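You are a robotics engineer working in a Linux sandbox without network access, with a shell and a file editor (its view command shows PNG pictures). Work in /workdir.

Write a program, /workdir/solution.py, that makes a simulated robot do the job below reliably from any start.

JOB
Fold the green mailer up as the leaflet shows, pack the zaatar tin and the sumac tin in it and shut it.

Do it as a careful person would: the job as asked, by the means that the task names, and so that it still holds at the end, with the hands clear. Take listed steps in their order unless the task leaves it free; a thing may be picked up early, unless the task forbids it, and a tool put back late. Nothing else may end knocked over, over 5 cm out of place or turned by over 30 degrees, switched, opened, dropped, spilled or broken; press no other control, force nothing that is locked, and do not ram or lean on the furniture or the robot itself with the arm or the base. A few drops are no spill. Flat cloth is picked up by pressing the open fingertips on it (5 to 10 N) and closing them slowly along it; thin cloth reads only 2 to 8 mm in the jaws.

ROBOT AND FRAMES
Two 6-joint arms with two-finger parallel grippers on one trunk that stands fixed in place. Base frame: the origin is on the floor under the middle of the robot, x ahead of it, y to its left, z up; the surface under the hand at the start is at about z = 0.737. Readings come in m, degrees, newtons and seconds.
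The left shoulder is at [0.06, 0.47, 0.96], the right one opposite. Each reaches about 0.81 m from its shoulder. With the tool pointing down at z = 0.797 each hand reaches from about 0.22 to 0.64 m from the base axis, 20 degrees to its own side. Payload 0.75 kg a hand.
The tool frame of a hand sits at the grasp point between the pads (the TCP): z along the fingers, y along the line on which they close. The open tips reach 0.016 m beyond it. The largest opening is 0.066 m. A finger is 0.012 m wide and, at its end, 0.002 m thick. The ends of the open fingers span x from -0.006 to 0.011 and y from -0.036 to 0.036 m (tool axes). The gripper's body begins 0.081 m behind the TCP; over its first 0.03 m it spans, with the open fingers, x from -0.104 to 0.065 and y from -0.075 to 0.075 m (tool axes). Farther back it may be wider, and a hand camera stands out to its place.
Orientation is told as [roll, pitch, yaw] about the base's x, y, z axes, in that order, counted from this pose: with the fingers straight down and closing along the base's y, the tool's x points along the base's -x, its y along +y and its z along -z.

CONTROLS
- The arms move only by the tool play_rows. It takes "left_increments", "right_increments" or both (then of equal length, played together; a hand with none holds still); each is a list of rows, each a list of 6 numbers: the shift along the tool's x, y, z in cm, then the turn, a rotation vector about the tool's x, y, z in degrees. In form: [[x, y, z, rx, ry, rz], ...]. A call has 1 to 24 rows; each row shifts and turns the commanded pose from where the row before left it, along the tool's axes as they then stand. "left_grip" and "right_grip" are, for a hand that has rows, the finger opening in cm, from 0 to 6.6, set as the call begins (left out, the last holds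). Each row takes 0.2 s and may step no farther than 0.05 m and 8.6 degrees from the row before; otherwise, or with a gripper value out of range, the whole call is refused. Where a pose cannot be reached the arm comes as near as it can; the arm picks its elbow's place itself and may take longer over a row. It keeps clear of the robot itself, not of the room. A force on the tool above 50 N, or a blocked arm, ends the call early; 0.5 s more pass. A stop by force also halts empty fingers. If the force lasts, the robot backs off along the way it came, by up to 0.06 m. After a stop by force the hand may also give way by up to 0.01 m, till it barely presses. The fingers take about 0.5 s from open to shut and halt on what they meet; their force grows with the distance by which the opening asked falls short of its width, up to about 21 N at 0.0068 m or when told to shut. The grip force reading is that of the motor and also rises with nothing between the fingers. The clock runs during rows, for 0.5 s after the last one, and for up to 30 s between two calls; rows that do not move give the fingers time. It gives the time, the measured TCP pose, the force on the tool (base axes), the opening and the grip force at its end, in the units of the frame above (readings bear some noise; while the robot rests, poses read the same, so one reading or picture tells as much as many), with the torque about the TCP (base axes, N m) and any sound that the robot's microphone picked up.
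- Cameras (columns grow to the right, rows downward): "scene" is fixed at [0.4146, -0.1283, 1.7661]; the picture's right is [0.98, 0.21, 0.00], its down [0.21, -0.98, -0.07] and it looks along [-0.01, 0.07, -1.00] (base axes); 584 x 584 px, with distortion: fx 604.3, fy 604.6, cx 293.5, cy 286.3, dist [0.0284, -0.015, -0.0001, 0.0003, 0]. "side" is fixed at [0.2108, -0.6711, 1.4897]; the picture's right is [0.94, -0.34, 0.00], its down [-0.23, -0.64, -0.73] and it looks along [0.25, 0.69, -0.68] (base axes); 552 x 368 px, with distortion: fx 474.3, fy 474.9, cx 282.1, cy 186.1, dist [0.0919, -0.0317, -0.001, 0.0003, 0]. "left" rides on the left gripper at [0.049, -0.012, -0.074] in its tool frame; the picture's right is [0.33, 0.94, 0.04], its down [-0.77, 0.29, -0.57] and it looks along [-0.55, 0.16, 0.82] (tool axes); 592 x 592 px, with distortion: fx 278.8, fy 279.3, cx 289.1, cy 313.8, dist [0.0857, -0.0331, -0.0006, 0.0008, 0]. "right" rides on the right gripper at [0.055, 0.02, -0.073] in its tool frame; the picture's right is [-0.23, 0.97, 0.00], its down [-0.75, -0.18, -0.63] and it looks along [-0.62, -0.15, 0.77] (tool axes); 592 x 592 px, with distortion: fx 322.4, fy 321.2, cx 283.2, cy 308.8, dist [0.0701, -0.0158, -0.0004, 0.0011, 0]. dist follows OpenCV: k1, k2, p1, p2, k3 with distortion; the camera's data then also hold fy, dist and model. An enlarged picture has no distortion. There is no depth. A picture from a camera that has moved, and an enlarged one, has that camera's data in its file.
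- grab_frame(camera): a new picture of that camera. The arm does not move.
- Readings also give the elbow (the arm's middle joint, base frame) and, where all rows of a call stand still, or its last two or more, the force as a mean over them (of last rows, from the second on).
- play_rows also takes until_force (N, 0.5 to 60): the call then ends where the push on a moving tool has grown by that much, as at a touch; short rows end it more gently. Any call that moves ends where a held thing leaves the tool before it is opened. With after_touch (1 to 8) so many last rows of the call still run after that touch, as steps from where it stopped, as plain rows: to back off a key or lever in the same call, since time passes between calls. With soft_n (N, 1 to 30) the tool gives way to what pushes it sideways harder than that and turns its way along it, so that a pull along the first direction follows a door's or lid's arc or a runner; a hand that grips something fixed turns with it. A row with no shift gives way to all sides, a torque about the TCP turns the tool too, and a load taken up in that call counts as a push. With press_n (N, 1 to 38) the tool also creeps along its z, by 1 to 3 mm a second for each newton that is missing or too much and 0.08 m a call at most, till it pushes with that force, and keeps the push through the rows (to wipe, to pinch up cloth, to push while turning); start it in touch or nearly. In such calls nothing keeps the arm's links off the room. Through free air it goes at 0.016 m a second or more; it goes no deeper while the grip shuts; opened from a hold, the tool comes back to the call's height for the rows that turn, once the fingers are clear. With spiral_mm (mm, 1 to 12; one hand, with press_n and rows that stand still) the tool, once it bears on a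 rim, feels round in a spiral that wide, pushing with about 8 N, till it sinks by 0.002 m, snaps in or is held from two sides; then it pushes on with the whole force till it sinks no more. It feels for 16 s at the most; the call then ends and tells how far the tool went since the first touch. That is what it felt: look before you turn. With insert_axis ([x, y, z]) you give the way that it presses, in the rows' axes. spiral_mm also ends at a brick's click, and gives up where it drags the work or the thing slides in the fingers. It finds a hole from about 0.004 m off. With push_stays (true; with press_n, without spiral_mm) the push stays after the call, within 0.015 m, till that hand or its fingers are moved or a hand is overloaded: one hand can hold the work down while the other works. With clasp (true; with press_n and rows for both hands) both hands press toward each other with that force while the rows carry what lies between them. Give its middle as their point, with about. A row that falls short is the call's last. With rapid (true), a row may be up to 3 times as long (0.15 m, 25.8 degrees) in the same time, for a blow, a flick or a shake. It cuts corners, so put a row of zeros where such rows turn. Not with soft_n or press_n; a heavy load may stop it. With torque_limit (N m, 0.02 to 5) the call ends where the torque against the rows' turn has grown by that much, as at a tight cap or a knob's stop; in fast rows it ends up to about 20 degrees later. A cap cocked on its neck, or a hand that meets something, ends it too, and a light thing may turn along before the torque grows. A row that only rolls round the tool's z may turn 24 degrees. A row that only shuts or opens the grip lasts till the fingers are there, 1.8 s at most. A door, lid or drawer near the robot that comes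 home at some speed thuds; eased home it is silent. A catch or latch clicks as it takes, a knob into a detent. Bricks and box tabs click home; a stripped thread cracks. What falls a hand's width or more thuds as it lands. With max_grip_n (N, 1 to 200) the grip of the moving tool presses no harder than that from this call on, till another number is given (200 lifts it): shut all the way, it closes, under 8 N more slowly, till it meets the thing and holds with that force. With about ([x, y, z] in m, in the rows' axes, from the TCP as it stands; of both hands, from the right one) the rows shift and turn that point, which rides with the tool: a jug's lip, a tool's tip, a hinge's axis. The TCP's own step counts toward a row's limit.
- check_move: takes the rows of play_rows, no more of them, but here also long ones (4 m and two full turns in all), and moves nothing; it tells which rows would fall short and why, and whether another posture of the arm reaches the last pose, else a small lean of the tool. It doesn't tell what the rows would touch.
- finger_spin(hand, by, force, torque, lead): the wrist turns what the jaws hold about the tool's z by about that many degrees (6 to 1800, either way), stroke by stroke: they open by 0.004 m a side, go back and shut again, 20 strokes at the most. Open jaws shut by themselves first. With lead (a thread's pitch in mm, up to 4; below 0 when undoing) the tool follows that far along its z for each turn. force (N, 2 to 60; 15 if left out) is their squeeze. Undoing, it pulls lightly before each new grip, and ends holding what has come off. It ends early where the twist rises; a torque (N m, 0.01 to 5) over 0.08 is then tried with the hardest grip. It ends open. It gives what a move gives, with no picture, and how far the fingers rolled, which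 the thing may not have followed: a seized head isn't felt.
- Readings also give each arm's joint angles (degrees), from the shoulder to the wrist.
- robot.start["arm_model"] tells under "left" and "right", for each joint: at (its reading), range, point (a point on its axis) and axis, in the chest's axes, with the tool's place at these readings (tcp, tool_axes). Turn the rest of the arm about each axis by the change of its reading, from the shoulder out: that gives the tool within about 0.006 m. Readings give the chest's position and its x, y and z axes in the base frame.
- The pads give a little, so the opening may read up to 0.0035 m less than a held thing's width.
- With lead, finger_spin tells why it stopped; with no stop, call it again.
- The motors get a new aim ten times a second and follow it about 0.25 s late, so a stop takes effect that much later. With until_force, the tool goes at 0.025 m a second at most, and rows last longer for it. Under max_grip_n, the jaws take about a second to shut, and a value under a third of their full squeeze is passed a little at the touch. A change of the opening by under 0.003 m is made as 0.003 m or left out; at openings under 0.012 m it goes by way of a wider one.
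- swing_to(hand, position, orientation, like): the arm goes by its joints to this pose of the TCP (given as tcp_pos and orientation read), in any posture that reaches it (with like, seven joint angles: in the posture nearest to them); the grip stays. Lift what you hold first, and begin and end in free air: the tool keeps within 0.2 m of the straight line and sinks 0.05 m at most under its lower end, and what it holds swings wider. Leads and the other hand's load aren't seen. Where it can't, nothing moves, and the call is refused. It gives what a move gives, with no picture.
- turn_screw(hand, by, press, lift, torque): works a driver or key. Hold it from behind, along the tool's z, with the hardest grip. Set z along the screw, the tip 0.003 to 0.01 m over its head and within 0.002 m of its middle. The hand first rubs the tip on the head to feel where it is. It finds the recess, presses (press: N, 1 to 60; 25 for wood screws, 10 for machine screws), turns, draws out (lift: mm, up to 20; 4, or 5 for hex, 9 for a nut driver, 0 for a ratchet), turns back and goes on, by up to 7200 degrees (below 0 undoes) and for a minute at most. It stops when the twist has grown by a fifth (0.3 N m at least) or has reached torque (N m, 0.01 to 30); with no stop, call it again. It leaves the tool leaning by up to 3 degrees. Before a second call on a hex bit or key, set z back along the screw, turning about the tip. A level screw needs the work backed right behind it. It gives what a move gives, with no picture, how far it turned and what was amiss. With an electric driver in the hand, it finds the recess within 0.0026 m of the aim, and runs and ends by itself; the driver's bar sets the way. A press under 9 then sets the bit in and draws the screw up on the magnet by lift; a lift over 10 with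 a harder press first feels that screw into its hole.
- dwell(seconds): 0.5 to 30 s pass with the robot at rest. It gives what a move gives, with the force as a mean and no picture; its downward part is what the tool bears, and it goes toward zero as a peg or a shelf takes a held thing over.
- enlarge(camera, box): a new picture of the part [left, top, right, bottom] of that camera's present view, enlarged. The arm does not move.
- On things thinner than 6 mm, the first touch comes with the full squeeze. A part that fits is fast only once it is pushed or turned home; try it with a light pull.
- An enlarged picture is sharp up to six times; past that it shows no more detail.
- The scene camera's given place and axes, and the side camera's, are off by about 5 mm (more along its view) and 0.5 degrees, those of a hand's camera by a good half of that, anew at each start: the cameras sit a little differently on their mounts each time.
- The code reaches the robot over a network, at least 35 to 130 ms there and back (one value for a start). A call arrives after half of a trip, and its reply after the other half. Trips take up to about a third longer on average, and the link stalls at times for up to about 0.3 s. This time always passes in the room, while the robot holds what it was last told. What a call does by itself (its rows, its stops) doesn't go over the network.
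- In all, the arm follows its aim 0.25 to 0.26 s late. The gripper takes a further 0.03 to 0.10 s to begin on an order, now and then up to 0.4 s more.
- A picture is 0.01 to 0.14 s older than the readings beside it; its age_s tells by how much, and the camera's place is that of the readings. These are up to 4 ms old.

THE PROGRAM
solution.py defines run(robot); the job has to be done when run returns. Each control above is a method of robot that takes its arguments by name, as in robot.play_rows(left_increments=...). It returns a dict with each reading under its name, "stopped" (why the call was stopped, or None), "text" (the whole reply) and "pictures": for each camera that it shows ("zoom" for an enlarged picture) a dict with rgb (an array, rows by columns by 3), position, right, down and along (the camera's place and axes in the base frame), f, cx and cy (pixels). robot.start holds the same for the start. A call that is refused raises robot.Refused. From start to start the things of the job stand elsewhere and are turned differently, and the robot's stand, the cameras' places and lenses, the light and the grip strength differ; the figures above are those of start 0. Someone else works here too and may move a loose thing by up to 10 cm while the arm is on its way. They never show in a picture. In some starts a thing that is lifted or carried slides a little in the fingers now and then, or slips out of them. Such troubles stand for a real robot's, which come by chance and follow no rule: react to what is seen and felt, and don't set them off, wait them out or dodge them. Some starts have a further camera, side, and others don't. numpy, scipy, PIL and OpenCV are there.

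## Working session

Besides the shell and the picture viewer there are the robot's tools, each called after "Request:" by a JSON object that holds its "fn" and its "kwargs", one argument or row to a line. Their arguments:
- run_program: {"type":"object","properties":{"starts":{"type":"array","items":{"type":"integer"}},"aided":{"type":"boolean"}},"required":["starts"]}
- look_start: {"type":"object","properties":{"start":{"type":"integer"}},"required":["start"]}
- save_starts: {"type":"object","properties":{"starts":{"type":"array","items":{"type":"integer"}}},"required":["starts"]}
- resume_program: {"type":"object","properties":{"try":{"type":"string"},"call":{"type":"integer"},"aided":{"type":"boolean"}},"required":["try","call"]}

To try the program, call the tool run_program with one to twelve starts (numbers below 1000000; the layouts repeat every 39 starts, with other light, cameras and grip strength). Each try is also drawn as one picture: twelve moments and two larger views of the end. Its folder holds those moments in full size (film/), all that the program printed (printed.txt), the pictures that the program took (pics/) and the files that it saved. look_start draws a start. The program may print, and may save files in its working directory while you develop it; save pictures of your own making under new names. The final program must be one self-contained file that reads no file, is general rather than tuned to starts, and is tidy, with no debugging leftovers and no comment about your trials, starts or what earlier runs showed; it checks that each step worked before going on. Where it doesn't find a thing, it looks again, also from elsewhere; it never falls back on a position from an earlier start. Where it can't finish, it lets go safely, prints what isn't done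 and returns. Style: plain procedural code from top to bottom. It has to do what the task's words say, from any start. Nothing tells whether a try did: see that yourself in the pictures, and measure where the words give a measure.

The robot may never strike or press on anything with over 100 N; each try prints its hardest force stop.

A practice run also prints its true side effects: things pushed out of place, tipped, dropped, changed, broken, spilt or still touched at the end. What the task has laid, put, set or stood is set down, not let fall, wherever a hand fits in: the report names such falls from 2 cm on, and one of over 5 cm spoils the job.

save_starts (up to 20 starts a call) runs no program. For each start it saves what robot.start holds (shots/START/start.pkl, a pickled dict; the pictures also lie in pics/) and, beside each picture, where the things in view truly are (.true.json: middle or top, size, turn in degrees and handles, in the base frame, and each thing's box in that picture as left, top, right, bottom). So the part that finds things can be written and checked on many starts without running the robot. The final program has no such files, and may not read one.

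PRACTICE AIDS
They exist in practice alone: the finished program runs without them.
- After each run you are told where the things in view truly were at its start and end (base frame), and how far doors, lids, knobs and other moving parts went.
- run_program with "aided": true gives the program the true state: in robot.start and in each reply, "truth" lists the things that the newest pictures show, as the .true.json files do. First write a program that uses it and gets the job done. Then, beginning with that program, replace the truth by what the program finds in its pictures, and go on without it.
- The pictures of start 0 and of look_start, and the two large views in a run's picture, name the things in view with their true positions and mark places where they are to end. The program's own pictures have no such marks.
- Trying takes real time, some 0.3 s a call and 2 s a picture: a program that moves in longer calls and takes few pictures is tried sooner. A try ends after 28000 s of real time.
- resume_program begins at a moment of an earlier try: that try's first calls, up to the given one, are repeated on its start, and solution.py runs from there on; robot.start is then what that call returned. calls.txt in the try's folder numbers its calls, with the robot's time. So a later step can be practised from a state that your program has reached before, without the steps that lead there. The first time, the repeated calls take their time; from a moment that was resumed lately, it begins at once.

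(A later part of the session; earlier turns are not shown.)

Request:
{"fn": "run_program", "kwargs": {
  "starts": [224,226,229,230,232,262,214,228,208,225,215,198]
}}

```text
start 224: the program ran to its end; ended at 1233 s after 1051 calls; force stops 0; side effects: none; picture: runs/113_start224/film.png
truly, at the start (base frame, m): green mailer middle [0.263, -0.263, 0.735], turned -83.0 degrees; zaatar tin middle [0.393, 0.093, 0.758], turned 111.0 degrees; green mailer inside top [0.267, -0.262, 0.736], turned -83.0 degrees; sumac tin middle [0.301, 0.092, 0.758], turned -4.0 degrees; green mailer right back ear middle [0.361, -0.368, 0.735], turned to 0.0 degrees (shut 90.0, open 0.0); green mailer right outer wall middle [0.277, -0.383, 0.735], turned to -0.0 degrees (shut 90.0, open 0.0); green mailer right wall top middle [0.281, -0.414, 0.735], turned to 0.0 degrees (shut 90.0, open 0.0); green mailer right inner wall middle [0.285, -0.444, 0.735], turned to 0.0 degrees (shut 90.0, open 0.0); green mailer right lid wing middle [0.447, -0.344, 0.735], turned to 0.0 degrees (shut 90.0, open 0.0); green mailer back wall middle [0.349, -0.253, 0.735], turned to -0.0 degrees (shut 90.0, open 0.0); narrow beech board middle [0.337, 0.112, 0.738], turned -81.0 degrees; green mailer right front ear middle [0.192, -0.388, 0.735], turned to -0.0 degrees (shut 90.0, open 0.0); green mailer lid middle [0.433, -0.242, 0.735], turned to -0.0 degrees (shut 90.0, open 0.0); green mailer left inner wall middle [0.241, -0.082, 0.735], turned to 0.0 degrees (shut 90.0, open 0.0); green mailer front wall middle [0.177, -0.273, 0.735], turned to 0.0 degrees (shut 90.0, open 0.0); green mailer left back ear middle [0.334, -0.138, 0.735], turned to 0.0 degrees (shut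 90.0, open 0.0)
truly, at the end (base frame, m): green mailer middle [0.362, -0.106, 0.735], turned -94.0 degrees; zaatar tin middle [0.369, -0.144, 0.751], turned 45.0 degrees; green mailer inside top [0.366, -0.106, 0.736], turned -94.0 degrees; sumac tin middle [0.374, -0.058, 0.751], turned -68.0 degrees; green mailer right wall top middle [0.356, -0.196, 0.79], turned to 86.6 degrees (shut 90.0, open 0.0); green mailer right outer wall middle [0.355, -0.199, 0.763], turned to 89.5 degrees (shut 90.0, open 0.0); green mailer right front ear middle [0.322, -0.193, 0.761], turned to 89.5 degrees (shut 90.0, open 0.0); green mailer right lid wing middle [0.356, -0.188, 0.768], turned to 88.8 degrees (shut 90.0, open 0.0); green mailer right inner wall middle [0.356, -0.192, 0.763], turned to 92.7 degrees (shut 90.0, open 0.0); green mailer right back ear middle [0.388, -0.198, 0.761], turned to 89.5 degrees (shut 90.0, open 0.0); green mailer lid middle [0.363, -0.106, 0.788], turned to 90.9 degrees (shut 90.0, open 0.0); green mailer front wall middle [0.303, -0.101, 0.762], turned to 89.2 degrees (shut 90.0, open 0.0); green mailer tuck flap middle [0.306, -0.102, 0.761], turned to 88.6 degrees (shut 90.0, open 0.0); green mailer back wall middle [0.42, -0.11, 0.763], turned to 91.3 degrees (shut 90.0, open 0.0); narrow beech board middle [0.339, 0.107, 0.738], turned -81.0 degrees; green mailer left wall top middle [0.369, -0.016, 0.79], turned to 85.0 degrees (shut 90.0, open 0.0)
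truly, parts that move: green mailer right back ear turns from 90 (shut) to 0 (open) degrees: 0 at the start, -1 to 165.1 on the way, 89.5 at the end; green mailer right outer wall turns from 90 (shut) to 0 (open) degrees: -0 at the start, -0 to 91.9 on the way, 89.5 at the end; green mailer right wall top turns from 90 (shut) to 0 (open) degrees: 0 at the start, -0.2 to 92.7 on the way, 86.6 at the end; green mailer right inner wall turns from 90 (shut) to 0 (open) degrees: 0 at the start, 0 to 109.9 on the way, 92.7 at the end; green mailer right lid wing turns from 90 (shut) to 0 (open) degrees: 0 at the start, -0.5 to 99 on the way, 88.8 at the end; green mailer back wall turns from 90 (shut) to 0 (open) degrees: -0 at the start, -0 to 92.3 on the way, 91.3 at the end; green mailer right front ear turns from 90 (shut) to 0 (open) degrees: -0 at the start, -0 to 172 on the way, 89.5 at the end; green mailer lid turns from 90 (shut) to 0 (open) degrees: -0 at the start, -1.7 to 90.9 on the way, 90.9 at the end

start 226: the program ran to its end; ended at 1305 s after 1154 calls; force stops 0; side effects: none; picture: runs/113_start226/film.png
truly, at the start (base frame, m): green mailer middle [0.277, -0.259, 0.751], turned -91.0 degrees; zaatar tin middle [0.427, -0.012, 0.773], turned -162.0 degrees; green mailer inside top [0.281, -0.259, 0.753], turned -91.0 degrees; sumac tin middle [0.329, 0.06, 0.773], turned 98.0 degrees; narrow beech board middle [0.372, 0.028, 0.754], turned -104.0 degrees; green mailer left inner wall middle [0.282, -0.076, 0.751], turned to 0.0 degrees (shut 90.0, open 0.0); green mailer left wall top middle [0.281, -0.107, 0.751], turned to 0.0 degrees (shut 90.0, open 0.0); green mailer left back ear middle [0.365, -0.145,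 0.751], turned to 0.0 degrees (shut 90.0, open 0.0); green mailer left outer wall middle [0.28, -0.138, 0.751], turned to -0.0 degrees (shut 90.0, open 0.0); green mailer left lid wing middle [0.452, -0.161, 0.751], turned to 0.0 degrees (shut 90.0, open 0.0); green mailer left front ear middle [0.195, -0.14, 0.751], turned to -0.0 degrees (shut 90.0, open 0.0); green mailer back wall middle [0.364, -0.261, 0.751], turned to -0.0 degrees (shut 90.0, open 0.0); green mailer right wall top middle [0.273, -0.41, 0.751], turned to 0.0 degrees (shut 90.0, open 0.0); green mailer right outer wall middle [0.274, -0.379, 0.751], turned to -0.0 degrees (shut 90.0, open 0.0); green mailer right inner wall middle [0.272, -0.441, 0.751], turned to 0.0 degrees (shut 90.0, open 0.0); green mailer right back ear middle [0.359, -0.377, 0.751], turned to 0.0 degrees (shut 90.0, open 0.0)
truly, at the end (base frame, m): green mailer middle [0.36, -0.191, 0.751], turned -91.0 degrees; zaatar tin middle [0.364, -0.228, 0.766], turned 135.0 degrees; green mailer inside top [0.364, -0.191, 0.753], turned -91.0 degrees; sumac tin middle [0.368, -0.151, 0.766], turned 35.0 degrees; green mailer right wall top middle [0.359, -0.281, 0.807], turned to 85.3 degrees (shut 90.0, open 0.0); green mailer right outer wall middle [0.358, -0.284, 0.779], turned to 89.5 degrees (shut 90.0, open 0.0); green mailer right lid wing middle [0.358, -0.273, 0.784], turned to 88.8 degrees (shut 90.0, open 0.0); green mailer right front ear middle [0.325, -0.28, 0.778], turned to 89.5 degrees (shut 90.0, open 0.0); green mailer right inner wall middle [0.359, -0.277, 0.78], turned to 94.0 degrees (shut 90.0, open 0.0); green mailer right back ear middle [0.391, -0.281, 0.777], turned to 89.5 degrees (shut 90.0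, open 0.0); green mailer lid middle [0.36, -0.191, 0.804], turned to 91.0 degrees (shut 90.0, open 0.0); green mailer front wall middle [0.301, -0.19, 0.778], turned to 89.2 degrees (shut 90.0, open 0.0); green mailer tuck flap middle [0.304, -0.19, 0.778], turned to 88.6 degrees (shut 90.0, open 0.0); green mailer back wall middle [0.418, -0.192, 0.779], turned to 91.2 degrees (shut 90.0, open 0.0); green mailer left wall top middle [0.362, -0.101, 0.806], turned to 86.3 degrees (shut 90.0, open 0.0); green mailer left lid wing middle [0.361, -0.108, 0.784], turned to 88.8 degrees (shut 90.0, open 0.0)
truly, parts that move: green mailer left inner wall turns from 90 (shut) to 0 (open) degrees: 0 at the start, 0 to 110.5 on the way, 92.9 at the end; green mailer left wall top turns from 90 (shut) to 0 (open) degrees: 0 at the start, -0.3 to 91.9 on the way, 86.3 at the end; green mailer left back ear turns from 90 (shut) to 0 (open) degrees: 0 at the start, -1.2 to 161.9 on the way, 89.5 at the end; green mailer left outer wall turns from 90 (shut) to 0 (open) degrees: -0 at the start, -0.7 to 90.5 on the way, 89.5 at the end; green mailer left lid wing turns from 90 (shut) to 0 (open) degrees: 0 at the start, -0.1 to 102.4 on the way, 88.8 at the end; green mailer left front ear turns from 90 (shut) to 0 (open) degrees: -0 at the start, -0 to 169.8 on the way, 89.5 at the end; green mailer back wall turns from 90 (shut) to 0 (open) degrees: -0 at the start, -0 to 92.3 on the way, 91.2 at the end; green mailer right wall top turns from 90 (shut) to 0 (open) degrees: 0 at the start, -0.2 to 90 on the way, 85.3 at the end

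start 229: the program ran to its end; ended at 1230 s after 1000 calls; force stops 0; side effects: none; picture: runs/113_start229/film.png
truly, at the start (base frame, m): green mailer middle [0.325, -0.253, 0.743], turned -112.0 degrees; zaatar tin middle [0.282, 0.044, 0.765], turned -142.0 degrees; green mailer inside top [0.328, -0.254, 0.745], turned -112.0 degrees; sumac tin middle [0.399, 0.042, 0.765], turned -54.0 degrees; narrow beech board middle [0.338, 0.067, 0.747], turned -90.0 degrees; green mailer left inner wall middle [0.392, -0.084, 0.743], turned to 0.0 degrees (shut 90.0, open 0.0); green mailer right back ear middle [0.361, -0.392, 0.743], turned to 0.0 degrees (shut 90.0, open 0.0); green mailer right outer wall middle [0.28, -0.365, 0.743], turned to -0.0 degrees (shut 90.0, open 0.0); green mailer right wall top middle [0.269, -0.394, 0.743], turned to 0.0 degrees (shut 90.0, open 0.0); green mailer right inner wall middle [0.257, -0.422, 0.743], turned to 0.0 degrees (shut 90.0, open 0.0); green mailer left wall top middle [0.381, -0.112, 0.743], turned to 0.0 degrees (shut 90.0, open 0.0); green mailer left front ear middle [0.288, -0.114, 0.743], turned to -0.0 degrees (shut 90.0, open 0.0); green mailer left outer wall middle [0.369, -0.14, 0.743], turned to -0.0 degrees (shut 90.0, open 0.0); green mailer right front ear middle [0.203, -0.329, 0.743], turned to -0.0 degrees (shut 90.0, open 0.0); green mailer right lid wing middle [0.448, -0.412, 0.743], turned to 0.0 degrees (shut 90.0, open 0.0); green mailer back wall middle [0.405, -0.285, 0.743], turned to -0.0 degrees (shut 90.0, open 0.0)
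truly, at the end (base frame, m): green mailer middle [0.363, -0.131, 0.743], turned -92.0 degrees; zaatar tin middle [0.368, -0.172, 0.758], turned 156.0 degrees; green mailer right wall top middle [0.359, -0.221, 0.798], turned to 92.6 degrees (shut 90.0, open 0.0); green mailer right outer wall middle [0.359, -0.224, 0.771], turned to 89.5 degrees (shut 90.0, open 0.0); green mailer right front ear middle [0.326, -0.22, 0.77], turned to 89.5 degrees (shut 90.0, open 0.0); green mailer right lid wing middle [0.359, -0.213, 0.776], turned to 88.8 degrees (shut 90.0, open 0.0); green mailer right inner wall middle [0.359, -0.217, 0.771], turned to 86.7 degrees (shut 90.0, open 0.0); green mailer right back ear middle [0.392, -0.222, 0.769], turned to 89.5 degrees (shut 90.0, open 0.0); green mailer lid middle [0.363, -0.131, 0.796], turned to 91.3 degrees (shut 90.0, open 0.0); green mailer front wall middle [0.304, -0.129, 0.77], turned to 89.3 degrees (shut 90.0, open 0.0); green mailer tuck flap middle [0.307, -0.129, 0.77], turned to 88.2 degrees (shut 90.0, open 0.0); green mailer back wall middle [0.421, -0.133, 0.771], turned to 91.0 degrees (shut 90.0, open 0.0); green mailer left wall top middle [0.367, -0.041, 0.798], turned to 90.0 degrees (shut 90.0, open 0.0); green mailer left lid wing middle [0.366, -0.049, 0.776], turned to 88.8 degrees (shut 90.0, open 0.0); narrow beech board middle [0.34, 0.067, 0.747], turned -90.0 degrees; green mailer left inner wall middle [0.366, -0.045, 0.771], turned to 89.2 degrees (shut 90.0, open 0.0)
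truly, parts that move: green mailer left inner wall turns from 90 (shut) to 0 (open) degrees: 0 at the start, 0 to 109.3 on the way, 89.2 at the end; green mailer right back ear turns from 90 (shut) to 0 (open) degrees: 0 at the start, -1.3 to 163.6 on the way, 89.5 at the end; green mailer right outer wall turns from 90 (shut) to 0 (open) degrees: -0 at the start, -0 to 92.1 on the way, 89.5 at the end; green mailer right wall top turns from 90 (shut) to 0 (open) degrees: 0 at the start, -0.1 to 94 on the way, 92.6 at the end; green mailer right inner wall turns from 90 (shut) to 0 (open) degrees: 0 at the start, 0 to 110.5 on the way, 86.7 at the end; green mailer left wall top turns from 90 (shut) to 0 (open) degrees: 0 at the start, -0.2 to 92.1 on the way, 90 at the end; green mailer left front ear turns from 90 (shut) to 0 (open) degrees: -0 at the start, -0 to 172 on the way, 89.5 at the end; green mailer left outer wall turns from 90 (shut) to 0 (open) degrees: -0 at the start, -2 to 90.5 on the way, 89.5 at the end

start 230: the program ran to its end; ended at 1521 s after 1336 calls; force stops 0; side effects: none; picture: runs/113_start230/film.png
truly, at the start (base frame, m): green mailer middle [0.304, -0.214, 0.751], turned -65.0 degrees; zaatar tin middle [0.402, 0.098, 0.775], turned 110.0 degrees; green mailer inside top [0.308, -0.212, 0.753], turned -65.0 degrees; sumac tin middle [0.302, 0.074, 0.775], turned 122.0 degrees; narrow beech board middle [0.357, 0.082, 0.755], turned -90.0 degrees; green mailer left lid wing middle [0.418, -0.048, 0.751], turned to 0.0 degrees (shut 90.0, open 0.0); green mailer left back ear middle [0.333, -0.073, 0.751], turned to 0.0 degrees (shut 90.0, open 0.0); green mailer right back ear middle [0.431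, -0.283, 0.751], turned to 0.0 degrees (shut 90.0, open 0.0); green mailer left inner wall middle [0.227, -0.049, 0.751], turned to 0.0 degrees (shut 90.0, open 0.0); green mailer right inner wall middle [0.382, -0.379, 0.751], turned to 0.0 degrees (shut 90.0, open 0.0); green mailer left wall top middle [0.24, -0.076, 0.751], turned to 0.0 degrees (shut 90.0, open 0.0); green mailer right wall top middle [0.369, -0.351, 0.751], turned to 0.0 degrees (shut 90.0, open 0.0); green mailer right lid wing middle [0.504, -0.233, 0.751], turned to 0.0 degrees (shut 90.0, open 0.0); green mailer left outer wall middle [0.253, -0.104, 0.751], turned to -0.0 degrees (shut 90.0, open 0.0); green mailer right outer wall middle [0.356, -0.323, 0.751], turned to -0.0 degrees (shut 90.0, open 0.0); mailer leaflet middle [0.708, -0.246, 0.882], turned -96.0 degrees
truly, at the end (base frame, m): green mailer middle [0.366, -0.116, 0.751], turned -92.0 degrees; zaatar tin middle [0.371, -0.159, 0.768], turned 25.0 degrees; green mailer inside top [0.37, -0.116, 0.753], turned -92.0 degrees; sumac tin middle [0.376, -0.07, 0.768], turned 39.0 degrees; green mailer right wall top middle [0.364, -0.206, 0.806], turned to 93.1 degrees (shut 90.0, open 0.0); green mailer right outer wall middle [0.363, -0.21, 0.779], turned to 89.5 degrees (shut 90.0, open 0.0); green mailer right front ear middle [0.33, -0.205, 0.778], turned to 89.5 degrees (shut 90.0, open 0.0); green mailer right lid wing middle [0.364, -0.199, 0.784], turned to 88.8 degrees (shut 90.0, open 0.0); green mailer right inner wall middle [0.364, -0.203, 0.779], turned to 86.2 degrees (shut 90.0, open 0.0); green mailer right back ear middle [0.396, -0.207, 0.777], turned to 89.5 degrees (shut 90.0, open 0.0); green mailer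 lid middle [0.367, -0.116, 0.804], turned to 91.4 degrees (shut 90.0, open 0.0); green mailer front wall middle [0.307, -0.115, 0.778], turned to 89.4 degrees (shut 90.0, open 0.0); green mailer tuck flap middle [0.31, -0.115, 0.778], turned to 88.0 degrees (shut 90.0, open 0.0); green mailer back wall middle [0.425, -0.118, 0.779], turned to 90.8 degrees (shut 90.0, open 0.0); narrow beech board middle [0.36, 0.099, 0.755], turned -91.0 degrees; green mailer left wall top middle [0.368, -0.026, 0.806], turned to 90.9 degrees (shut 90.0, open 0.0)
truly, parts that move: green mailer left lid wing turns from 90 (shut) to 0 (open) degrees: 0 at the start, -0.6 to 102.3 on the way, 88.8 at the end; green mailer left back ear turns from 90 (shut) to 0 (open) degrees: 0 at the start, -1.4 to 165.7 on the way, 89.5 at the end; green mailer right back ear turns from 90 (shut) to 0 (open) degrees: 0 at the start, -1.4 to 163.9 on the way, 89.5 at the end; green mailer left inner wall turns from 90 (shut) to 0 (open) degrees: 0 at the start, 0 to 110 on the way, 88.3 at the end; green mailer right inner wall turns from 90 (shut) to 0 (open) degrees: 0 at the start, 0 to 109.9 on the way, 86.2 at the end; green mailer left wall top turns from 90 (shut) to 0 (open) degrees: 0 at the start, -0.4 to 92.2 on the way, 90.9 at the end; green mailer right wall top turns from 90 (shut) to 0 (open) degrees: 0 at the start, -0.5 to 94.5 on the way, 93.1 at the end; green mailer right lid wing turns from 90 (shut) to 0 (open) degrees: 0 at the start, 0 to 100.8 on the way, 88.8 at the end
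Beginning the step anew: the board does not slide aside.

start 232: the program ran to its end; ended at 1170 s after 1029 calls; force stops 0; side effects: none; picture: runs/113_start232/film.png
truly, at the start (base frame, m): green mailer middle [0.391, -0.22, 0.742], turned -119.0 degrees; zaatar tin middle [0.309, 0.093, 0.766], turned -43.0 degrees; green mailer inside top [0.394, -0.222, 0.744], turned -119.0 degrees; sumac tin middle [0.395, 0.105, 0.766], turned -81.0 degrees; narrow beech board middle [0.355, 0.098, 0.746], turned -94.0 degrees; green mailer left front ear middle [0.371, -0.077, 0.742], turned to -0.0 degrees (shut 90.0, open 0.0); green mailer left inner wall middle [0.478, -0.06, 0.742], turned to 0.0 degrees (shut 90.0, open 0.0); green mailer left wall top middle [0.463, -0.086, 0.742], turned to 0.0 degrees (shut 90.0, open 0.0); green mailer left outer wall middle [0.449, -0.113, 0.742], turned to -0.0 degrees (shut 90.0, open 0.0); green mailer right back ear middle [0.41, -0.362, 0.742], turned to 0.0 degrees (shut 90.0, open 0.0); green mailer right outer wall middle [0.333, -0.326, 0.742], turned to -0.0 degrees (shut 90.0, open 0.0); green mailer right wall top middle [0.318, -0.353, 0.742], turned to 0.0 degrees (shut 90.0, open 0.0); green mailer right inner wall middle [0.304, -0.38, 0.742], turned to 0.0 degrees (shut 90.0, open 0.0); green mailer back wall middle [0.467, -0.261, 0.742], turned to -0.0 degrees (shut 90.0, open 0.0); green mailer right lid wing middle [0.494, -0.392, 0.742], turned to 0.0 degrees (shut 90.0, open 0.0); green mailer front wall middle [0.315, -0.179, 0.742], turned to 0.0 degrees (shut 90.0, open 0.0)
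truly, at the end (base frame, m): green mailer middle [0.371, -0.098, 0.742], turned -93.0 degrees; zaatar tin middle [0.38, -0.138, 0.759], turned -103.0 degrees; green mailer inside top [0.375, -0.098, 0.744], turned -93.0 degrees; sumac tin middle [0.383, -0.059, 0.759], turned -145.0 degrees; green mailer right wall top middle [0.365, -0.188, 0.797], turned to 90.2 degrees (shut 90.0, open 0.0); green mailer right outer wall middle [0.365, -0.191, 0.77], turned to 89.5 degrees (shut 90.0, open 0.0); green mailer right front ear middle [0.332, -0.186, 0.769], turned to 89.5 degrees (shut 90.0, open 0.0); green mailer right lid wing middle [0.366, -0.18, 0.775], turned to 88.8 degrees (shut 90.0, open 0.0); green mailer right inner wall middle [0.366, -0.184, 0.77], turned to 89.0 degrees (shut 90.0, open 0.0); green mailer right back ear middle [0.398, -0.19, 0.768], turned to 89.5 degrees (shut 90.0, open 0.0); green mailer lid middle [0.371, -0.098, 0.795], turned to 91.2 degrees (shut 90.0, open 0.0); green mailer front wall middle [0.311, -0.094, 0.77], turned to 89.3 degrees (shut 90.0, open 0.0); green mailer tuck flap middle [0.314, -0.094, 0.769], turned to 88.3 degrees (shut 90.0, open 0.0); green mailer back wall middle [0.429, -0.101, 0.77], turned to 91.1 degrees (shut 90.0, open 0.0); narrow beech board middle [0.347, 0.098, 0.746], turned -94.0 degrees; green mailer left wall top middle [0.376, -0.008, 0.797], turned to 87.7 degrees (shut 90.0, open 0.0)
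truly, parts that move: green mailer left front ear turns from 90 (shut) to 0 (open) degrees: -0 at the start, -0 to 172 on the way, 89.5 at the end; green mailer left inner wall turns from 90 (shut) to 0 (open) degrees: 0 at the start, 0 to 109.9 on the way, 91.5 at the end; green mailer left wall top turns from 90 (shut) to 0 (open) degrees: 0 at the start, -0.4 to 91.3 on the way, 87.7 at the end; green mailer left outer wall turns from 90 (shut) to 0 (open) degrees: -0 at the start, -1.4 to 90.5 on the way, 89.5 at the end; green mailer right back ear turns from 90 (shut) to 0 (open) degrees: 0 at the start, -1.4 to 164.3 on the way, 89.5 at the end; green mailer right outer wall turns from 90 (shut) to 0 (open) degrees: -0 at the start, -0 to 92.1 on the way, 89.5 at the end; green mailer right wall top turns from 90 (shut) to 0 (open) degrees: 0 at the start, -0.1 to 91.6 on the way, 90.2 at the end; green mailer right inner wall turns from 90 (shut) to 0 (open) degrees: 0 at the start, 0 to 110.6 on the way, 89 at the end

start 262: the program ran to its end; ended at 1296 s after 1148 calls; force stops 0; side effects: none; picture: runs/113_start262/film.png
truly, at the start (base frame, m): green mailer middle [0.297, -0.265, 0.74], turned -78.0 degrees; zaatar tin middle [0.413, -0.004, 0.763], turned 159.0 degrees; green mailer inside top [0.301, -0.264, 0.741], turned -78.0 degrees; sumac tin middle [0.344, -0.005, 0.763], turned 97.0 degrees; green mailer right outer wall middle [0.322, -0.383, 0.74], turned to -0.0 degrees (shut 90.0, open 0.0); green mailer right wall top middle [0.328, -0.413, 0.74], turned to 0.0 degrees (shut 90.0, open 0.0); green mailer right inner wall middle [0.335, -0.443, 0.74], turned to 0.0 degrees (shut 90.0, open 0.0);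 green mailer right front ear middle [0.238, -0.396, 0.74], turned to -0.0 degrees (shut 90.0, open 0.0); green mailer right back ear middle [0.404, -0.361, 0.74], turned to 0.0 degrees (shut 90.0, open 0.0); green mailer front wall middle [0.213, -0.283, 0.74], turned to 0.0 degrees (shut 90.0, open 0.0); green mailer back wall middle [0.382, -0.247, 0.74], turned to -0.0 degrees (shut 90.0, open 0.0); green mailer right lid wing middle [0.487, -0.329, 0.74], turned to 0.0 degrees (shut 90.0, open 0.0); narrow beech board middle [0.387, 0.0, 0.743], turned -97.0 degrees; green mailer left inner wall middle [0.259, -0.087, 0.74], turned to 0.0 degrees (shut 90.0, open 0.0); green mailer lid middle [0.465, -0.23, 0.74], turned to -0.0 degrees (shut 90.0, open 0.0); green mailer left wall top middle [0.266, -0.116, 0.74], turned to 0.0 degrees (shut 90.0, open 0.0)
truly, at the end (base frame, m): green mailer middle [0.364, -0.211, 0.74], turned -92.0 degrees; zaatar tin middle [0.371, -0.235, 0.756], turned 130.0 degrees; green mailer inside top [0.368, -0.211, 0.741], turned -92.0 degrees; sumac tin middle [0.374, -0.157, 0.756], turned 37.0 degrees; green mailer right wall top middle [0.361, -0.301, 0.795], turned to 93.5 degrees (shut 90.0, open 0.0); green mailer right lid wing middle [0.361, -0.293, 0.773], turned to 88.8 degrees (shut 90.0, open 0.0); green mailer right outer wall middle [0.361, -0.304, 0.768], turned to 89.5 degrees (shut 90.0, open 0.0); green mailer right front ear middle [0.328, -0.299, 0.766], turned to 89.5 degrees (shut 90.0, open 0.0); green mailer right inner wall middle [0.361, -0.297, 0.767], turned to 85.8 degrees (shut 90.0, open 0.0); green mailer right back ear middle [0.393, -0.302, 0.766], turned to 89.5 degrees (shut 90.0, open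 0.0); green mailer lid middle [0.365, -0.211, 0.793], turned to 91.1 degrees (shut 90.0, open 0.0); green mailer front wall middle [0.305, -0.208, 0.767], turned to 89.3 degrees (shut 90.0, open 0.0); green mailer tuck flap middle [0.308, -0.208, 0.766], turned to 88.5 degrees (shut 90.0, open 0.0); green mailer back wall middle [0.423, -0.213, 0.768], turned to 91.1 degrees (shut 90.0, open 0.0); green mailer left wall top middle [0.368, -0.121, 0.796], turned to 80.5 degrees (shut 90.0, open 0.0); green mailer left lid wing middle [0.367, -0.128, 0.773], turned to 88.9 degrees (shut 90.0, open 0.0)
truly, parts that move: green mailer right outer wall turns from 90 (shut) to 0 (open) degrees: -0 at the start, -0 to 91.5 on the way, 89.5 at the end; green mailer right wall top turns from 90 (shut) to 0 (open) degrees: 0 at the start, -0.1 to 98.8 on the way, 93.5 at the end; green mailer right inner wall turns from 90 (shut) to 0 (open) degrees: 0 at the start, 0 to 105.8 on the way, 85.8 at the end; green mailer right front ear turns from 90 (shut) to 0 (open) degrees: -0 at the start, -0 to 172 on the way, 89.5 at the end; green mailer right back ear turns from 90 (shut) to 0 (open) degrees: 0 at the start, -1.1 to 166.2 on the way, 89.5 at the end; green mailer front wall turns from 90 (shut) to 0 (open) degrees: 0 at the start, 0 to 90.7 on the way, 89.3 at the end; green mailer back wall turns from 90 (shut) to 0 (open) degrees: -0 at the start, -0 to 92.3 on the way, 91.1 at the end; green mailer right lid wing turns from 90 (shut) to 0 (open) degrees: 0 at the start, -0.1 to 99.8 on the way, 88.8 at the end

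start 214: the program ran to its end; ended at 1200 s after 1043 calls; force stops 0; side effects: none; picture: runs/113_start214/film.png
truly, at the start (base frame, m): green mailer middle [0.377, -0.246, 0.743], turned -88.0 degrees; zaatar tin middle [0.357, 0.044, 0.766], turned 69.0 degrees; green mailer inside top [0.381, -0.246, 0.745], turned -88.0 degrees; sumac tin middle [0.46, 0.023, 0.766], turned 129.0 degrees; narrow beech board middle [0.433, 0.036, 0.747], turned -88.0 degrees; green mailer left inner wall middle [0.37, -0.064, 0.743], turned to 0.0 degrees (shut 90.0, open 0.0); green mailer left wall top middle [0.372, -0.094, 0.743], turned to 0.0 degrees (shut 90.0, open 0.0); green mailer left outer wall middle [0.373, -0.125, 0.743], turned to -0.0 degrees (shut 90.0, open 0.0); green mailer right wall top middle [0.382, -0.398, 0.743], turned to 0.0 degrees (shut 90.0, open 0.0); green mailer right outer wall middle [0.381, -0.367, 0.743], turned to -0.0 degrees (shut 90.0, open 0.0); green mailer right inner wall middle [0.384, -0.428, 0.743], turned to 0.0 degrees (shut 90.0, open 0.0); green mailer left front ear middle [0.288, -0.133, 0.743], turned to -0.0 degrees (shut 90.0, open 0.0); green mailer right back ear middle [0.466, -0.359, 0.743], turned to 0.0 degrees (shut 90.0, open 0.0); green mailer left back ear middle [0.458, -0.127, 0.743], turned to 0.0 degrees (shut 90.0, open 0.0); green mailer right front ear middle [0.296, -0.365, 0.743], turned to -0.0 degrees (shut 90.0, open 0.0); green mailer back wall middle [0.464, -0.243, 0.743], turned to -0.0 degrees (shut 90.0, open 0.0)
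truly, at the end (base frame, m): green mailer middle [0.363, -0.154, 0.743], turned -95.0 degrees; zaatar tin middle [0.364, -0.195, 0.759], turned -6.0 degrees; green mailer inside top [0.367, -0.154, 0.745], turned -95.0 degrees; sumac tin middle [0.371, -0.12, 0.759], turned 53.0 degrees; green mailer right wall top middle [0.354, -0.243, 0.798], turned to 92.7 degrees (shut 90.0, open 0.0); green mailer right outer wall middle [0.354, -0.247, 0.771], turned to 89.5 degrees (shut 90.0, open 0.0); green mailer right lid wing middle [0.355, -0.236, 0.776], turned to 88.8 degrees (shut 90.0, open 0.0); green mailer right front ear middle [0.321, -0.24, 0.77], turned to 89.5 degrees (shut 90.0, open 0.0); green mailer right inner wall middle [0.355, -0.24, 0.771], turned to 86.6 degrees (shut 90.0, open 0.0); green mailer right back ear middle [0.387, -0.246, 0.769], turned to 89.5 degrees (shut 90.0, open 0.0); green mailer lid middle [0.363, -0.154, 0.796], turned to 91.2 degrees (shut 90.0, open 0.0); green mailer front wall middle [0.304, -0.148, 0.771], turned to 89.3 degrees (shut 90.0, open 0.0); green mailer tuck flap middle [0.307, -0.148, 0.77], turned to 88.3 degrees (shut 90.0, open 0.0); green mailer back wall middle [0.421, -0.159, 0.771], turned to 91.1 degrees (shut 90.0, open 0.0); green mailer left wall top middle [0.371, -0.064, 0.798], turned to 89.7 degrees (shut 90.0, open 0.0); green mailer left lid wing middle [0.37, -0.072, 0.776], turned to 88.8 degrees (shut 90.0, open 0.0)
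truly, parts that move: green mailer left inner wall turns from 90 (shut) to 0 (open) degrees: 0 at the start, 0 to 110 on the way, 89.5 at the end; green mailer left wall top turns from 90 (shut) to 0 (open) degrees: 0 at the start, -0.3 to 92 on the way, 89.7 at the end; green mailer left outer wall turns from 90 (shut) to 0 (open) degrees: -0 at the start, -1 to 90.5 on the way, 89.5 at the end; green mailer right wall top turns from 90 (shut) to 0 (open) degrees: 0 at the start, -0.1 to 94 on the way, 92.7 at the end; green mailer right outer wall turns from 90 (shut) to 0 (open) degrees: -0 at the start, -0 to 91.8 on the way, 89.5 at the end; green mailer right inner wall turns from 90 (shut) to 0 (open) degrees: 0 at the start, 0 to 110 on the way, 86.6 at the end; green mailer left front ear turns from 90 (shut) to 0 (open) degrees: -0 at the start, -0 to 172 on the way, 89.5 at the end; green mailer right back ear turns from 90 (shut) to 0 (open) degrees: 0 at the start, -1.4 to 163.7 on the way, 89.5 at the end

start 228: the program ran to its end; ended at 900 s after 814 calls; force stops 0; side effects: tin board was pushed out of place; picture: runs/113_start228/film.png
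truly, at the start (base frame, m): green mailer middle [0.305, -0.34, 0.747], turned -100.0 degrees; zaatar tin middle [0.368, 0.038, 0.771], turned 174.0 degrees; green mailer inside top [0.309, -0.341, 0.748], turned -100.0 degrees; sumac tin middle [0.367, -0.05, 0.771], turned -137.0 degrees; narrow beech board middle [0.377, -0.019, 0.751], turned 164.0 degrees; green mailer left inner wall middle [0.337, -0.161, 0.747], turned to 0.0 degrees (shut 90.0, open 0.0); green mailer left wall top middle [0.332, -0.191, 0.747], turned to 0.0 degrees (shut 90.0, open 0.0); green mailer left front ear middle [0.241, -0.211, 0.747], turned to -0.0 degrees (shut 90.0, open 0.0); green mailer left outer wall middle [0.326, -0.221, 0.747], turned to -0.0 degrees (shut 90.0, open 0.0); green mailer back wall middle [0.39, -0.355, 0.747], turned to -0.0 degrees (shut 90.0, open 0.0); green mailer right outer wall middle [0.284, -0.459, 0.747], turned to -0.0 degrees (shut 90.0, open 0.0); green mailer right back ear middle [0.368, -0.469, 0.747], turned to 0.0 degrees (shut 90.0, open 0.0); green mailer left back ear middle [0.409, -0.241, 0.747], turned to 0.0 degrees (shut 90.0, open 0.0); green mailer right wall top middle [0.278, -0.49, 0.747], turned to 0.0 degrees (shut 90.0, open 0.0); green mailer front wall middle [0.22, -0.325, 0.747], turned to 0.0 degrees (shut 90.0, open 0.0); green mailer right front ear middle [0.201, -0.439, 0.747], turned to -0.0 degrees (shut 90.0, open 0.0)
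truly, at the end (base frame, m): green mailer middle [0.373, -0.117, 0.747], turned -76.0 degrees; zaatar tin middle [0.366, 0.308, 0.771], turned 178.0 degrees; green mailer inside top [0.377, -0.116, 0.748], turned -76.0 degrees; sumac tin middle [0.371, 0.22, 0.771], turned -133.0 degrees; green mailer left lid wing middle [0.449, 0.007, 0.852], turned to 0.7 degrees (shut 90.0, open 0.0); green mailer right inner wall middle [0.4, -0.226, 0.815], turned to 67.8 degrees (shut 90.0, open 0.0); green mailer left back ear middle [0.395, -0.016, 0.781], turned to 82.5 degrees (shut 90.0, open 0.0); green mailer left front ear middle [0.298, -0.041, 0.783], turned to 84.6 degrees (shut 90.0, open 0.0); green mailer right wall top middle [0.404, -0.243, 0.793], turned to 15.6 degrees (shut 90.0, open 0.0); green mailer right lid wing middle [0.499, -0.191, 0.851], turned to -1.0 degrees (shut 90.0, open 0.0); green mailer left outer wall middle [0.344, 0.0, 0.747], turned to 0.4 degrees (shut 90.0, open 0.0); green mailer left wall top middle [0.336, 0.03, 0.747], turned to -0.3 degrees (shut 90.0, open 0.0); green mailer left inner wall middle [0.329, 0.06, 0.747], turned to 0.3 degrees (shut 90.0, open 0.0); green mailer right front ear middle [0.343, -0.219, 0.783], turned to 85.6 degrees (shut 90.0, open 0.0); green mailer right outer wall middle [0.4, -0.225, 0.768], turned to 50.4 degrees (shut 90.0, open 0.0); green mailer lid middle [0.473, -0.092, 0.85], turned to 0.5 degrees (shut 90.0, open 0.0)
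truly, parts that move: green mailer left inner wall turns from 90 (shut) to 0 (open) degrees: 0 at the start, 0 to 0.7 on the way, 0.3 at the end; green mailer left wall top turns from 90 (shut) to 0 (open) degrees: 0 at the start, -0.4 to 0.2 on the way, -0.3 at the end; green mailer left front ear turns from 90 (shut) to 0 (open) degrees: -0 at the start, -0 to 172 on the way, 84.6 at the end; green mailer left outer wall turns from 90 (shut) to 0 (open) degrees: -0 at the start, -1.1 to 0.8 on the way, 0.4 at the end; green mailer back wall turns from 90 (shut) to 0 (open) degrees: -0 at the start, -0 to 92.3 on the way, 79 at the end; green mailer right outer wall turns from 90 (shut) to 0 (open) degrees: -0 at the start, -0 to 91.6 on the way, 50.4 at the end; green mailer right back ear turns from 90 (shut) to 0 (open) degrees: 0 at the start, -1.4 to 168.8 on the way, 87.4 at the end; green mailer left back ear turns from 90 (shut) to 0 (open) degrees: 0 at the start, -1.2 to 158.8 on the way, 82.5 at the end
Beginning the step anew: stopped in row 12 (right hand): the arm was blocked (hand on something outside); the commanded pose is now the measured one.
Beginning the step anew: stopped in row 16 (right hand): the arm was blocked (hand on something outside); the commanded pose is now the measured one.
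Stopped: stopped in row 22 (right hand): the arm was blocked (hand on something outside); the commanded pose is now the measured one. Not done: locking the right side wall, raising the left side wall, locking the left side wall, bringing the box to the middle, packing the zaatar tin, packing the sumac tin, folding the wings and the tuck flap, shutting the lid, pushing the mailer off the board's place, putting the board back

start 208: the program ran to its end; ended at 1229 s after 999 calls; force stops 0; side effects: none; picture: runs/113_start208/film.png
truly, at the start (base frame, m): green mailer middle [0.345, -0.273, 0.742], turned -85.0 degrees; zaatar tin middle [0.43, 0.032, 0.765], turned -124.0 degrees; green mailer inside top [0.349, -0.273, 0.743], turned -85.0 degrees; sumac tin middle [0.327, 0.077, 0.765], turned -110.0 degrees; green mailer left inner wall middle [0.331, -0.092, 0.742], turned to 0.0 degrees (shut 90.0, open 0.0); narrow beech board middle [0.383, 0.055, 0.745], turned -85.0 degrees; green mailer left wall top middle [0.333, -0.122, 0.742], turned to 0.0 degrees (shut 90.0, open 0.0); green mailer left outer wall middle [0.336, -0.153, 0.742], turned to -0.0 degrees (shut 90.0, open 0.0); green mailer left front ear middle [0.251, -0.165, 0.742], turned to -0.0 degrees (shut 90.0, open 0.0); green mailer right outer wall middle [0.355, -0.394, 0.742], turned to -0.0 degrees (shut 90.0, open 0.0); green mailer left back ear middle [0.421, -0.151, 0.742], turned to 0.0 degrees (shut 90.0, open 0.0); green mailer right wall top middle [0.357, -0.425, 0.742], turned to 0.0 degrees (shut 90.0, open 0.0); green mailer right back ear middle [0.44, -0.382, 0.742], turned to 0.0 degrees (shut 90.0, open 0.0); green mailer right front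 ear middle [0.27, -0.396, 0.742], turned to -0.0 degrees (shut 90.0, open 0.0); green mailer right inner wall middle [0.36, -0.455, 0.742], turned to 0.0 degrees (shut 90.0, open 0.0); green mailer back wall middle [0.432, -0.267, 0.742], turned to -0.0 degrees (shut 90.0, open 0.0)
truly, at the end (base frame, m): green mailer middle [0.365, -0.137, 0.742], turned -92.0 degrees; zaatar tin middle [0.373, -0.181, 0.757], turned 173.0 degrees; green mailer inside top [0.369, -0.137, 0.743], turned -92.0 degrees; sumac tin middle [0.375, -0.085, 0.757], turned -175.0 degrees; green mailer right wall top middle [0.362, -0.227, 0.797], turned to 85.8 degrees (shut 90.0, open 0.0); green mailer right outer wall middle [0.362, -0.231, 0.769], turned to 89.5 degrees (shut 90.0, open 0.0); green mailer right front ear middle [0.329, -0.226, 0.768], turned to 89.5 degrees (shut 90.0, open 0.0); green mailer right lid wing middle [0.362, -0.219, 0.774], turned to 88.8 degrees (shut 90.0, open 0.0); green mailer right inner wall middle [0.362, -0.223, 0.77], turned to 93.4 degrees (shut 90.0, open 0.0); green mailer right back ear middle [0.394, -0.228, 0.767], turned to 89.5 degrees (shut 90.0, open 0.0); green mailer lid middle [0.366, -0.137, 0.794], turned to 91.0 degrees (shut 90.0, open 0.0); green mailer front wall middle [0.306, -0.135, 0.769], turned to 89.2 degrees (shut 90.0, open 0.0); green mailer tuck flap middle [0.309, -0.135, 0.768], turned to 88.5 degrees (shut 90.0, open 0.0); green mailer back wall middle [0.424, -0.139, 0.769], turned to 91.2 degrees (shut 90.0, open 0.0); green mailer left wall top middle [0.369, -0.047, 0.797], turned to 93.3 degrees (shut 90.0, open 0.0); green mailer left lid wing middle [0.368, -0.055, 0.774], turned to 88.8 degrees (shut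 90.0, open 0.0)
truly, parts that move: green mailer left inner wall turns from 90 (shut) to 0 (open) degrees: 0 at the start, 0 to 110.3 on the way, 86 at the end; green mailer left wall top turns from 90 (shut) to 0 (open) degrees: 0 at the start, -0.3 to 98 on the way, 93.3 at the end; green mailer left outer wall turns from 90 (shut) to 0 (open) degrees: -0 at the start, -0.3 to 90.5 on the way, 89.5 at the end; green mailer left front ear turns from 90 (shut) to 0 (open) degrees: -0 at the start, -0 to 172 on the way, 89.5 at the end; green mailer right outer wall turns from 90 (shut) to 0 (open) degrees: -0 at the start, -0 to 91.5 on the way, 89.5 at the end; green mailer left back ear turns from 90 (shut) to 0 (open) degrees: 0 at the start, -1.1 to 162 on the way, 89.5 at the end; green mailer right wall top turns from 90 (shut) to 0 (open) degrees: 0 at the start, -0.1 to 90.8 on the way, 85.8 at the end; green mailer right back ear turns from 90 (shut) to 0 (open) degrees: 0 at the start, -1.2 to 162.9 on the way, 89.5 at the end

start 225: the program ran to its end; ended at 1307 s after 1129 calls; force stops 0; side effects: none; picture: runs/113_start225/film.png
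truly, at the start (base frame, m): green mailer middle [0.329, -0.273, 0.736], turned -103.0 degrees; zaatar tin middle [0.321, 0.085, 0.76], turned -26.0 degrees; green mailer inside top [0.333, -0.274, 0.738], turned -103.0 degrees; sumac tin middle [0.425, 0.053, 0.76], turned 80.0 degrees; green mailer right outer wall middle [0.302, -0.391, 0.736], turned to -0.0 degrees (shut 90.0, open 0.0); green mailer right wall top middle [0.295, -0.421, 0.736], turned to 0.0 degrees (shut 90.0, open 0.0); green mailer right back ear middle [0.387, -0.405, 0.736], turned to 0.0 degrees (shut 90.0, open 0.0); green mailer right inner wall middle [0.289, -0.451, 0.736], turned to 0.0 degrees (shut 90.0, open 0.0); green mailer right front ear middle [0.22, -0.367, 0.736], turned to -0.0 degrees (shut 90.0, open 0.0); green mailer back wall middle [0.414, -0.293, 0.736], turned to -0.0 degrees (shut 90.0, open 0.0); green mailer front wall middle [0.245, -0.254, 0.736], turned to 0.0 degrees (shut 90.0, open 0.0); green mailer right lid wing middle [0.475, -0.411, 0.736], turned to 0.0 degrees (shut 90.0, open 0.0); green mailer lid middle [0.497, -0.312, 0.736], turned to -0.0 degrees (shut 90.0, open 0.0); narrow beech board middle [0.369, 0.089, 0.74], turned -105.0 degrees; green mailer left outer wall middle [0.356, -0.155, 0.736], turned to -0.0 degrees (shut 90.0, open 0.0); green mailer left inner wall middle [0.37, -0.096, 0.736], turned to 0.0 degrees (shut 90.0, open 0.0)
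truly, at the end (base frame, m): green mailer middle [0.365, -0.134, 0.736], turned -91.0 degrees; zaatar tin middle [0.372, -0.17, 0.753], turned -105.0 degrees; green mailer inside top [0.369, -0.134, 0.738], turned -91.0 degrees; sumac tin middle [0.372, -0.1, 0.753], turned -1.0 degrees; green mailer right wall top middle [0.363, -0.224, 0.792], turned to 87.0 degrees (shut 90.0, open 0.0); green mailer right outer wall middle [0.363, -0.227, 0.764], turned to 89.5 degrees (shut 90.0, open 0.0); green mailer right front ear middle [0.33, -0.223, 0.763], turned to 89.5 degrees (shut 90.0, open 0.0); green mailer right lid wing middle [0.363, -0.216, 0.769], turned to 88.8 degrees (shut 90.0, open 0.0); green mailer right inner wall middle [0.363, -0.22, 0.765], turned to 92.2 degrees (shut 90.0, open 0.0); green mailer right back ear middle [0.396, -0.225, 0.762], turned to 89.5 degrees (shut 90.0, open 0.0); green mailer lid middle [0.365, -0.134, 0.789], turned to 91.0 degrees (shut 90.0, open 0.0); green mailer front wall middle [0.306, -0.133, 0.764], turned to 89.2 degrees (shut 90.0, open 0.0); green mailer tuck flap middle [0.309, -0.133, 0.763], turned to 88.6 degrees (shut 90.0, open 0.0); green mailer back wall middle [0.423, -0.135, 0.764], turned to 91.3 degrees (shut 90.0, open 0.0); green mailer left wall top middle [0.367, -0.044, 0.791], turned to 90.7 degrees (shut 90.0, open 0.0); narrow beech board middle [0.373, 0.087, 0.74], turned -105.0 degrees
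truly, parts that move: green mailer right outer wall turns from 90 (shut) to 0 (open) degrees: -0 at the start, -0 to 92.1 on the way, 89.5 at the end; green mailer right wall top turns from 90 (shut) to 0 (open) degrees: 0 at the start, -0.1 to 91.3 on the way, 87 at the end; green mailer right back ear turns from 90 (shut) to 0 (open) degrees: 0 at the start, -1.4 to 166 on the way, 89.5 at the end; green mailer right inner wall turns from 90 (shut) to 0 (open) degrees: 0 at the start, 0 to 109.1 on the way, 92.2 at the end; green mailer right front ear turns from 90 (shut) to 0 (open) degrees: -0 at the start, -0 to 172 on the way, 89.5 at the end; green mailer back wall turns from 90 (shut) to 0 (open) degrees: -0 at the start, -0 to 92.3 on the way, 91.3 at the end; green mailer front wall turns from 90 (shut) to 0 (open) degrees: 0 at the start, 0 to 90.3 on the way, 89.2 at the end; green mailer right lid wing turns from 90 (shut) to 0 (open) degrees: 0 at the start, -1.3 to 99.4 on the way, 88.8 at the end

start 215: the program ran to its end; ended at 1161 s after 967 calls; force stops 0; side effects: none; picture: runs/113_start215/film.png
truly, at the start (base frame, m): green mailer middle [0.361, -0.073, 0.735], turned -74.0 degrees; zaatar tin middle [0.333, 0.196, 0.759], turned -164.0 degrees; green mailer inside top [0.365, -0.072, 0.737], turned -74.0 degrees; sumac tin middle [0.404, 0.236, 0.759], turned -119.0 degrees; narrow beech board middle [0.379, 0.214, 0.739], turned -80.0 degrees; green mailer left inner wall middle [0.31, 0.102, 0.735], turned to 0.0 degrees (shut 90.0, open 0.0); green mailer left wall top middle [0.319, 0.073, 0.735], turned to 0.0 degrees (shut 90.0, open 0.0); green mailer left back ear middle [0.41, 0.063, 0.735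], turned to 0.0 degrees (shut 90.0, open 0.0); green mailer front wall middle [0.279, -0.097, 0.735], turned to 0.0 degrees (shut 90.0, open 0.0); green mailer left outer wall middle [0.327, 0.043, 0.735], turned to -0.0 degrees (shut 90.0, open 0.0); green mailer left front ear middle [0.247, 0.015, 0.735], turned to -0.0 degrees (shut 90.0, open 0.0); green mailer left lid wing middle [0.498, 0.074, 0.735], turned to 0.0 degrees (shut 90.0, open 0.0); green mailer right front ear middle [0.312, -0.208, 0.735], turned to -0.0 degrees (shut 90.0, open 0.0); green mailer right outer wall middle [0.395, -0.189, 0.735], turned to -0.0 degrees (shut 90.0, open 0.0); green mailer back wall middle [0.444, -0.048, 0.735], turned to -0.0 degrees (shut 90.0, open 0.0); green mailer right wall top middle [0.404, -0.218, 0.735], turned to 0.0 degrees (shut 90.0, open 0.0)
truly, at the end (base frame, m): green mailer middle [0.374, -0.003, 0.735], turned -93.0 degrees; zaatar tin middle [0.381, -0.042, 0.752], turned 131.0 degrees; green mailer inside top [0.378, -0.003, 0.737], turned -93.0 degrees; sumac tin middle [0.383, 0.032, 0.752], turned 176.0 degrees; narrow beech board middle [0.396, 0.215, 0.739], turned -79.0 degrees; green mailer right wall top middle [0.369, -0.093, 0.79], turned to 85.9 degrees (shut 90.0, open 0.0); green mailer left wall top middle [0.378, 0.088, 0.79], turned to 93.4 degrees (shut 90.0, open 0.0); lunch carrier frame middle [0.585, 0.435, 0.815], turned -32.0 degrees; green mailer right outer wall middle [0.369, -0.096, 0.763], turned to 89.5 degrees (shut 90.0, open 0.0); green mailer right front ear middle [0.336, -0.091, 0.762], turned to 89.5 degrees (shut 90.0, open 0.0); green mailer left front ear middle [0.345, 0.089, 0.762], turned to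 89.5 degrees (shut 90.0, open 0.0); green mailer left outer wall middle [0.378, 0.091, 0.763], turned to 89.5 degrees (shut 90.0, open 0.0); green mailer right inner wall middle [0.37, -0.089, 0.764], turned to 93.3 degrees (shut 90.0, open 0.0); green mailer right lid wing middle [0.37, -0.085, 0.768], turned to 88.8 degrees (shut 90.0, open 0.0); green mailer right back ear middle [0.402, -0.094, 0.761], turned to 89.5 degrees (shut 90.0, open 0.0); green mailer left inner wall middle [0.378, 0.084, 0.763], turned to 85.9 degrees (shut 90.0, open 0.0)
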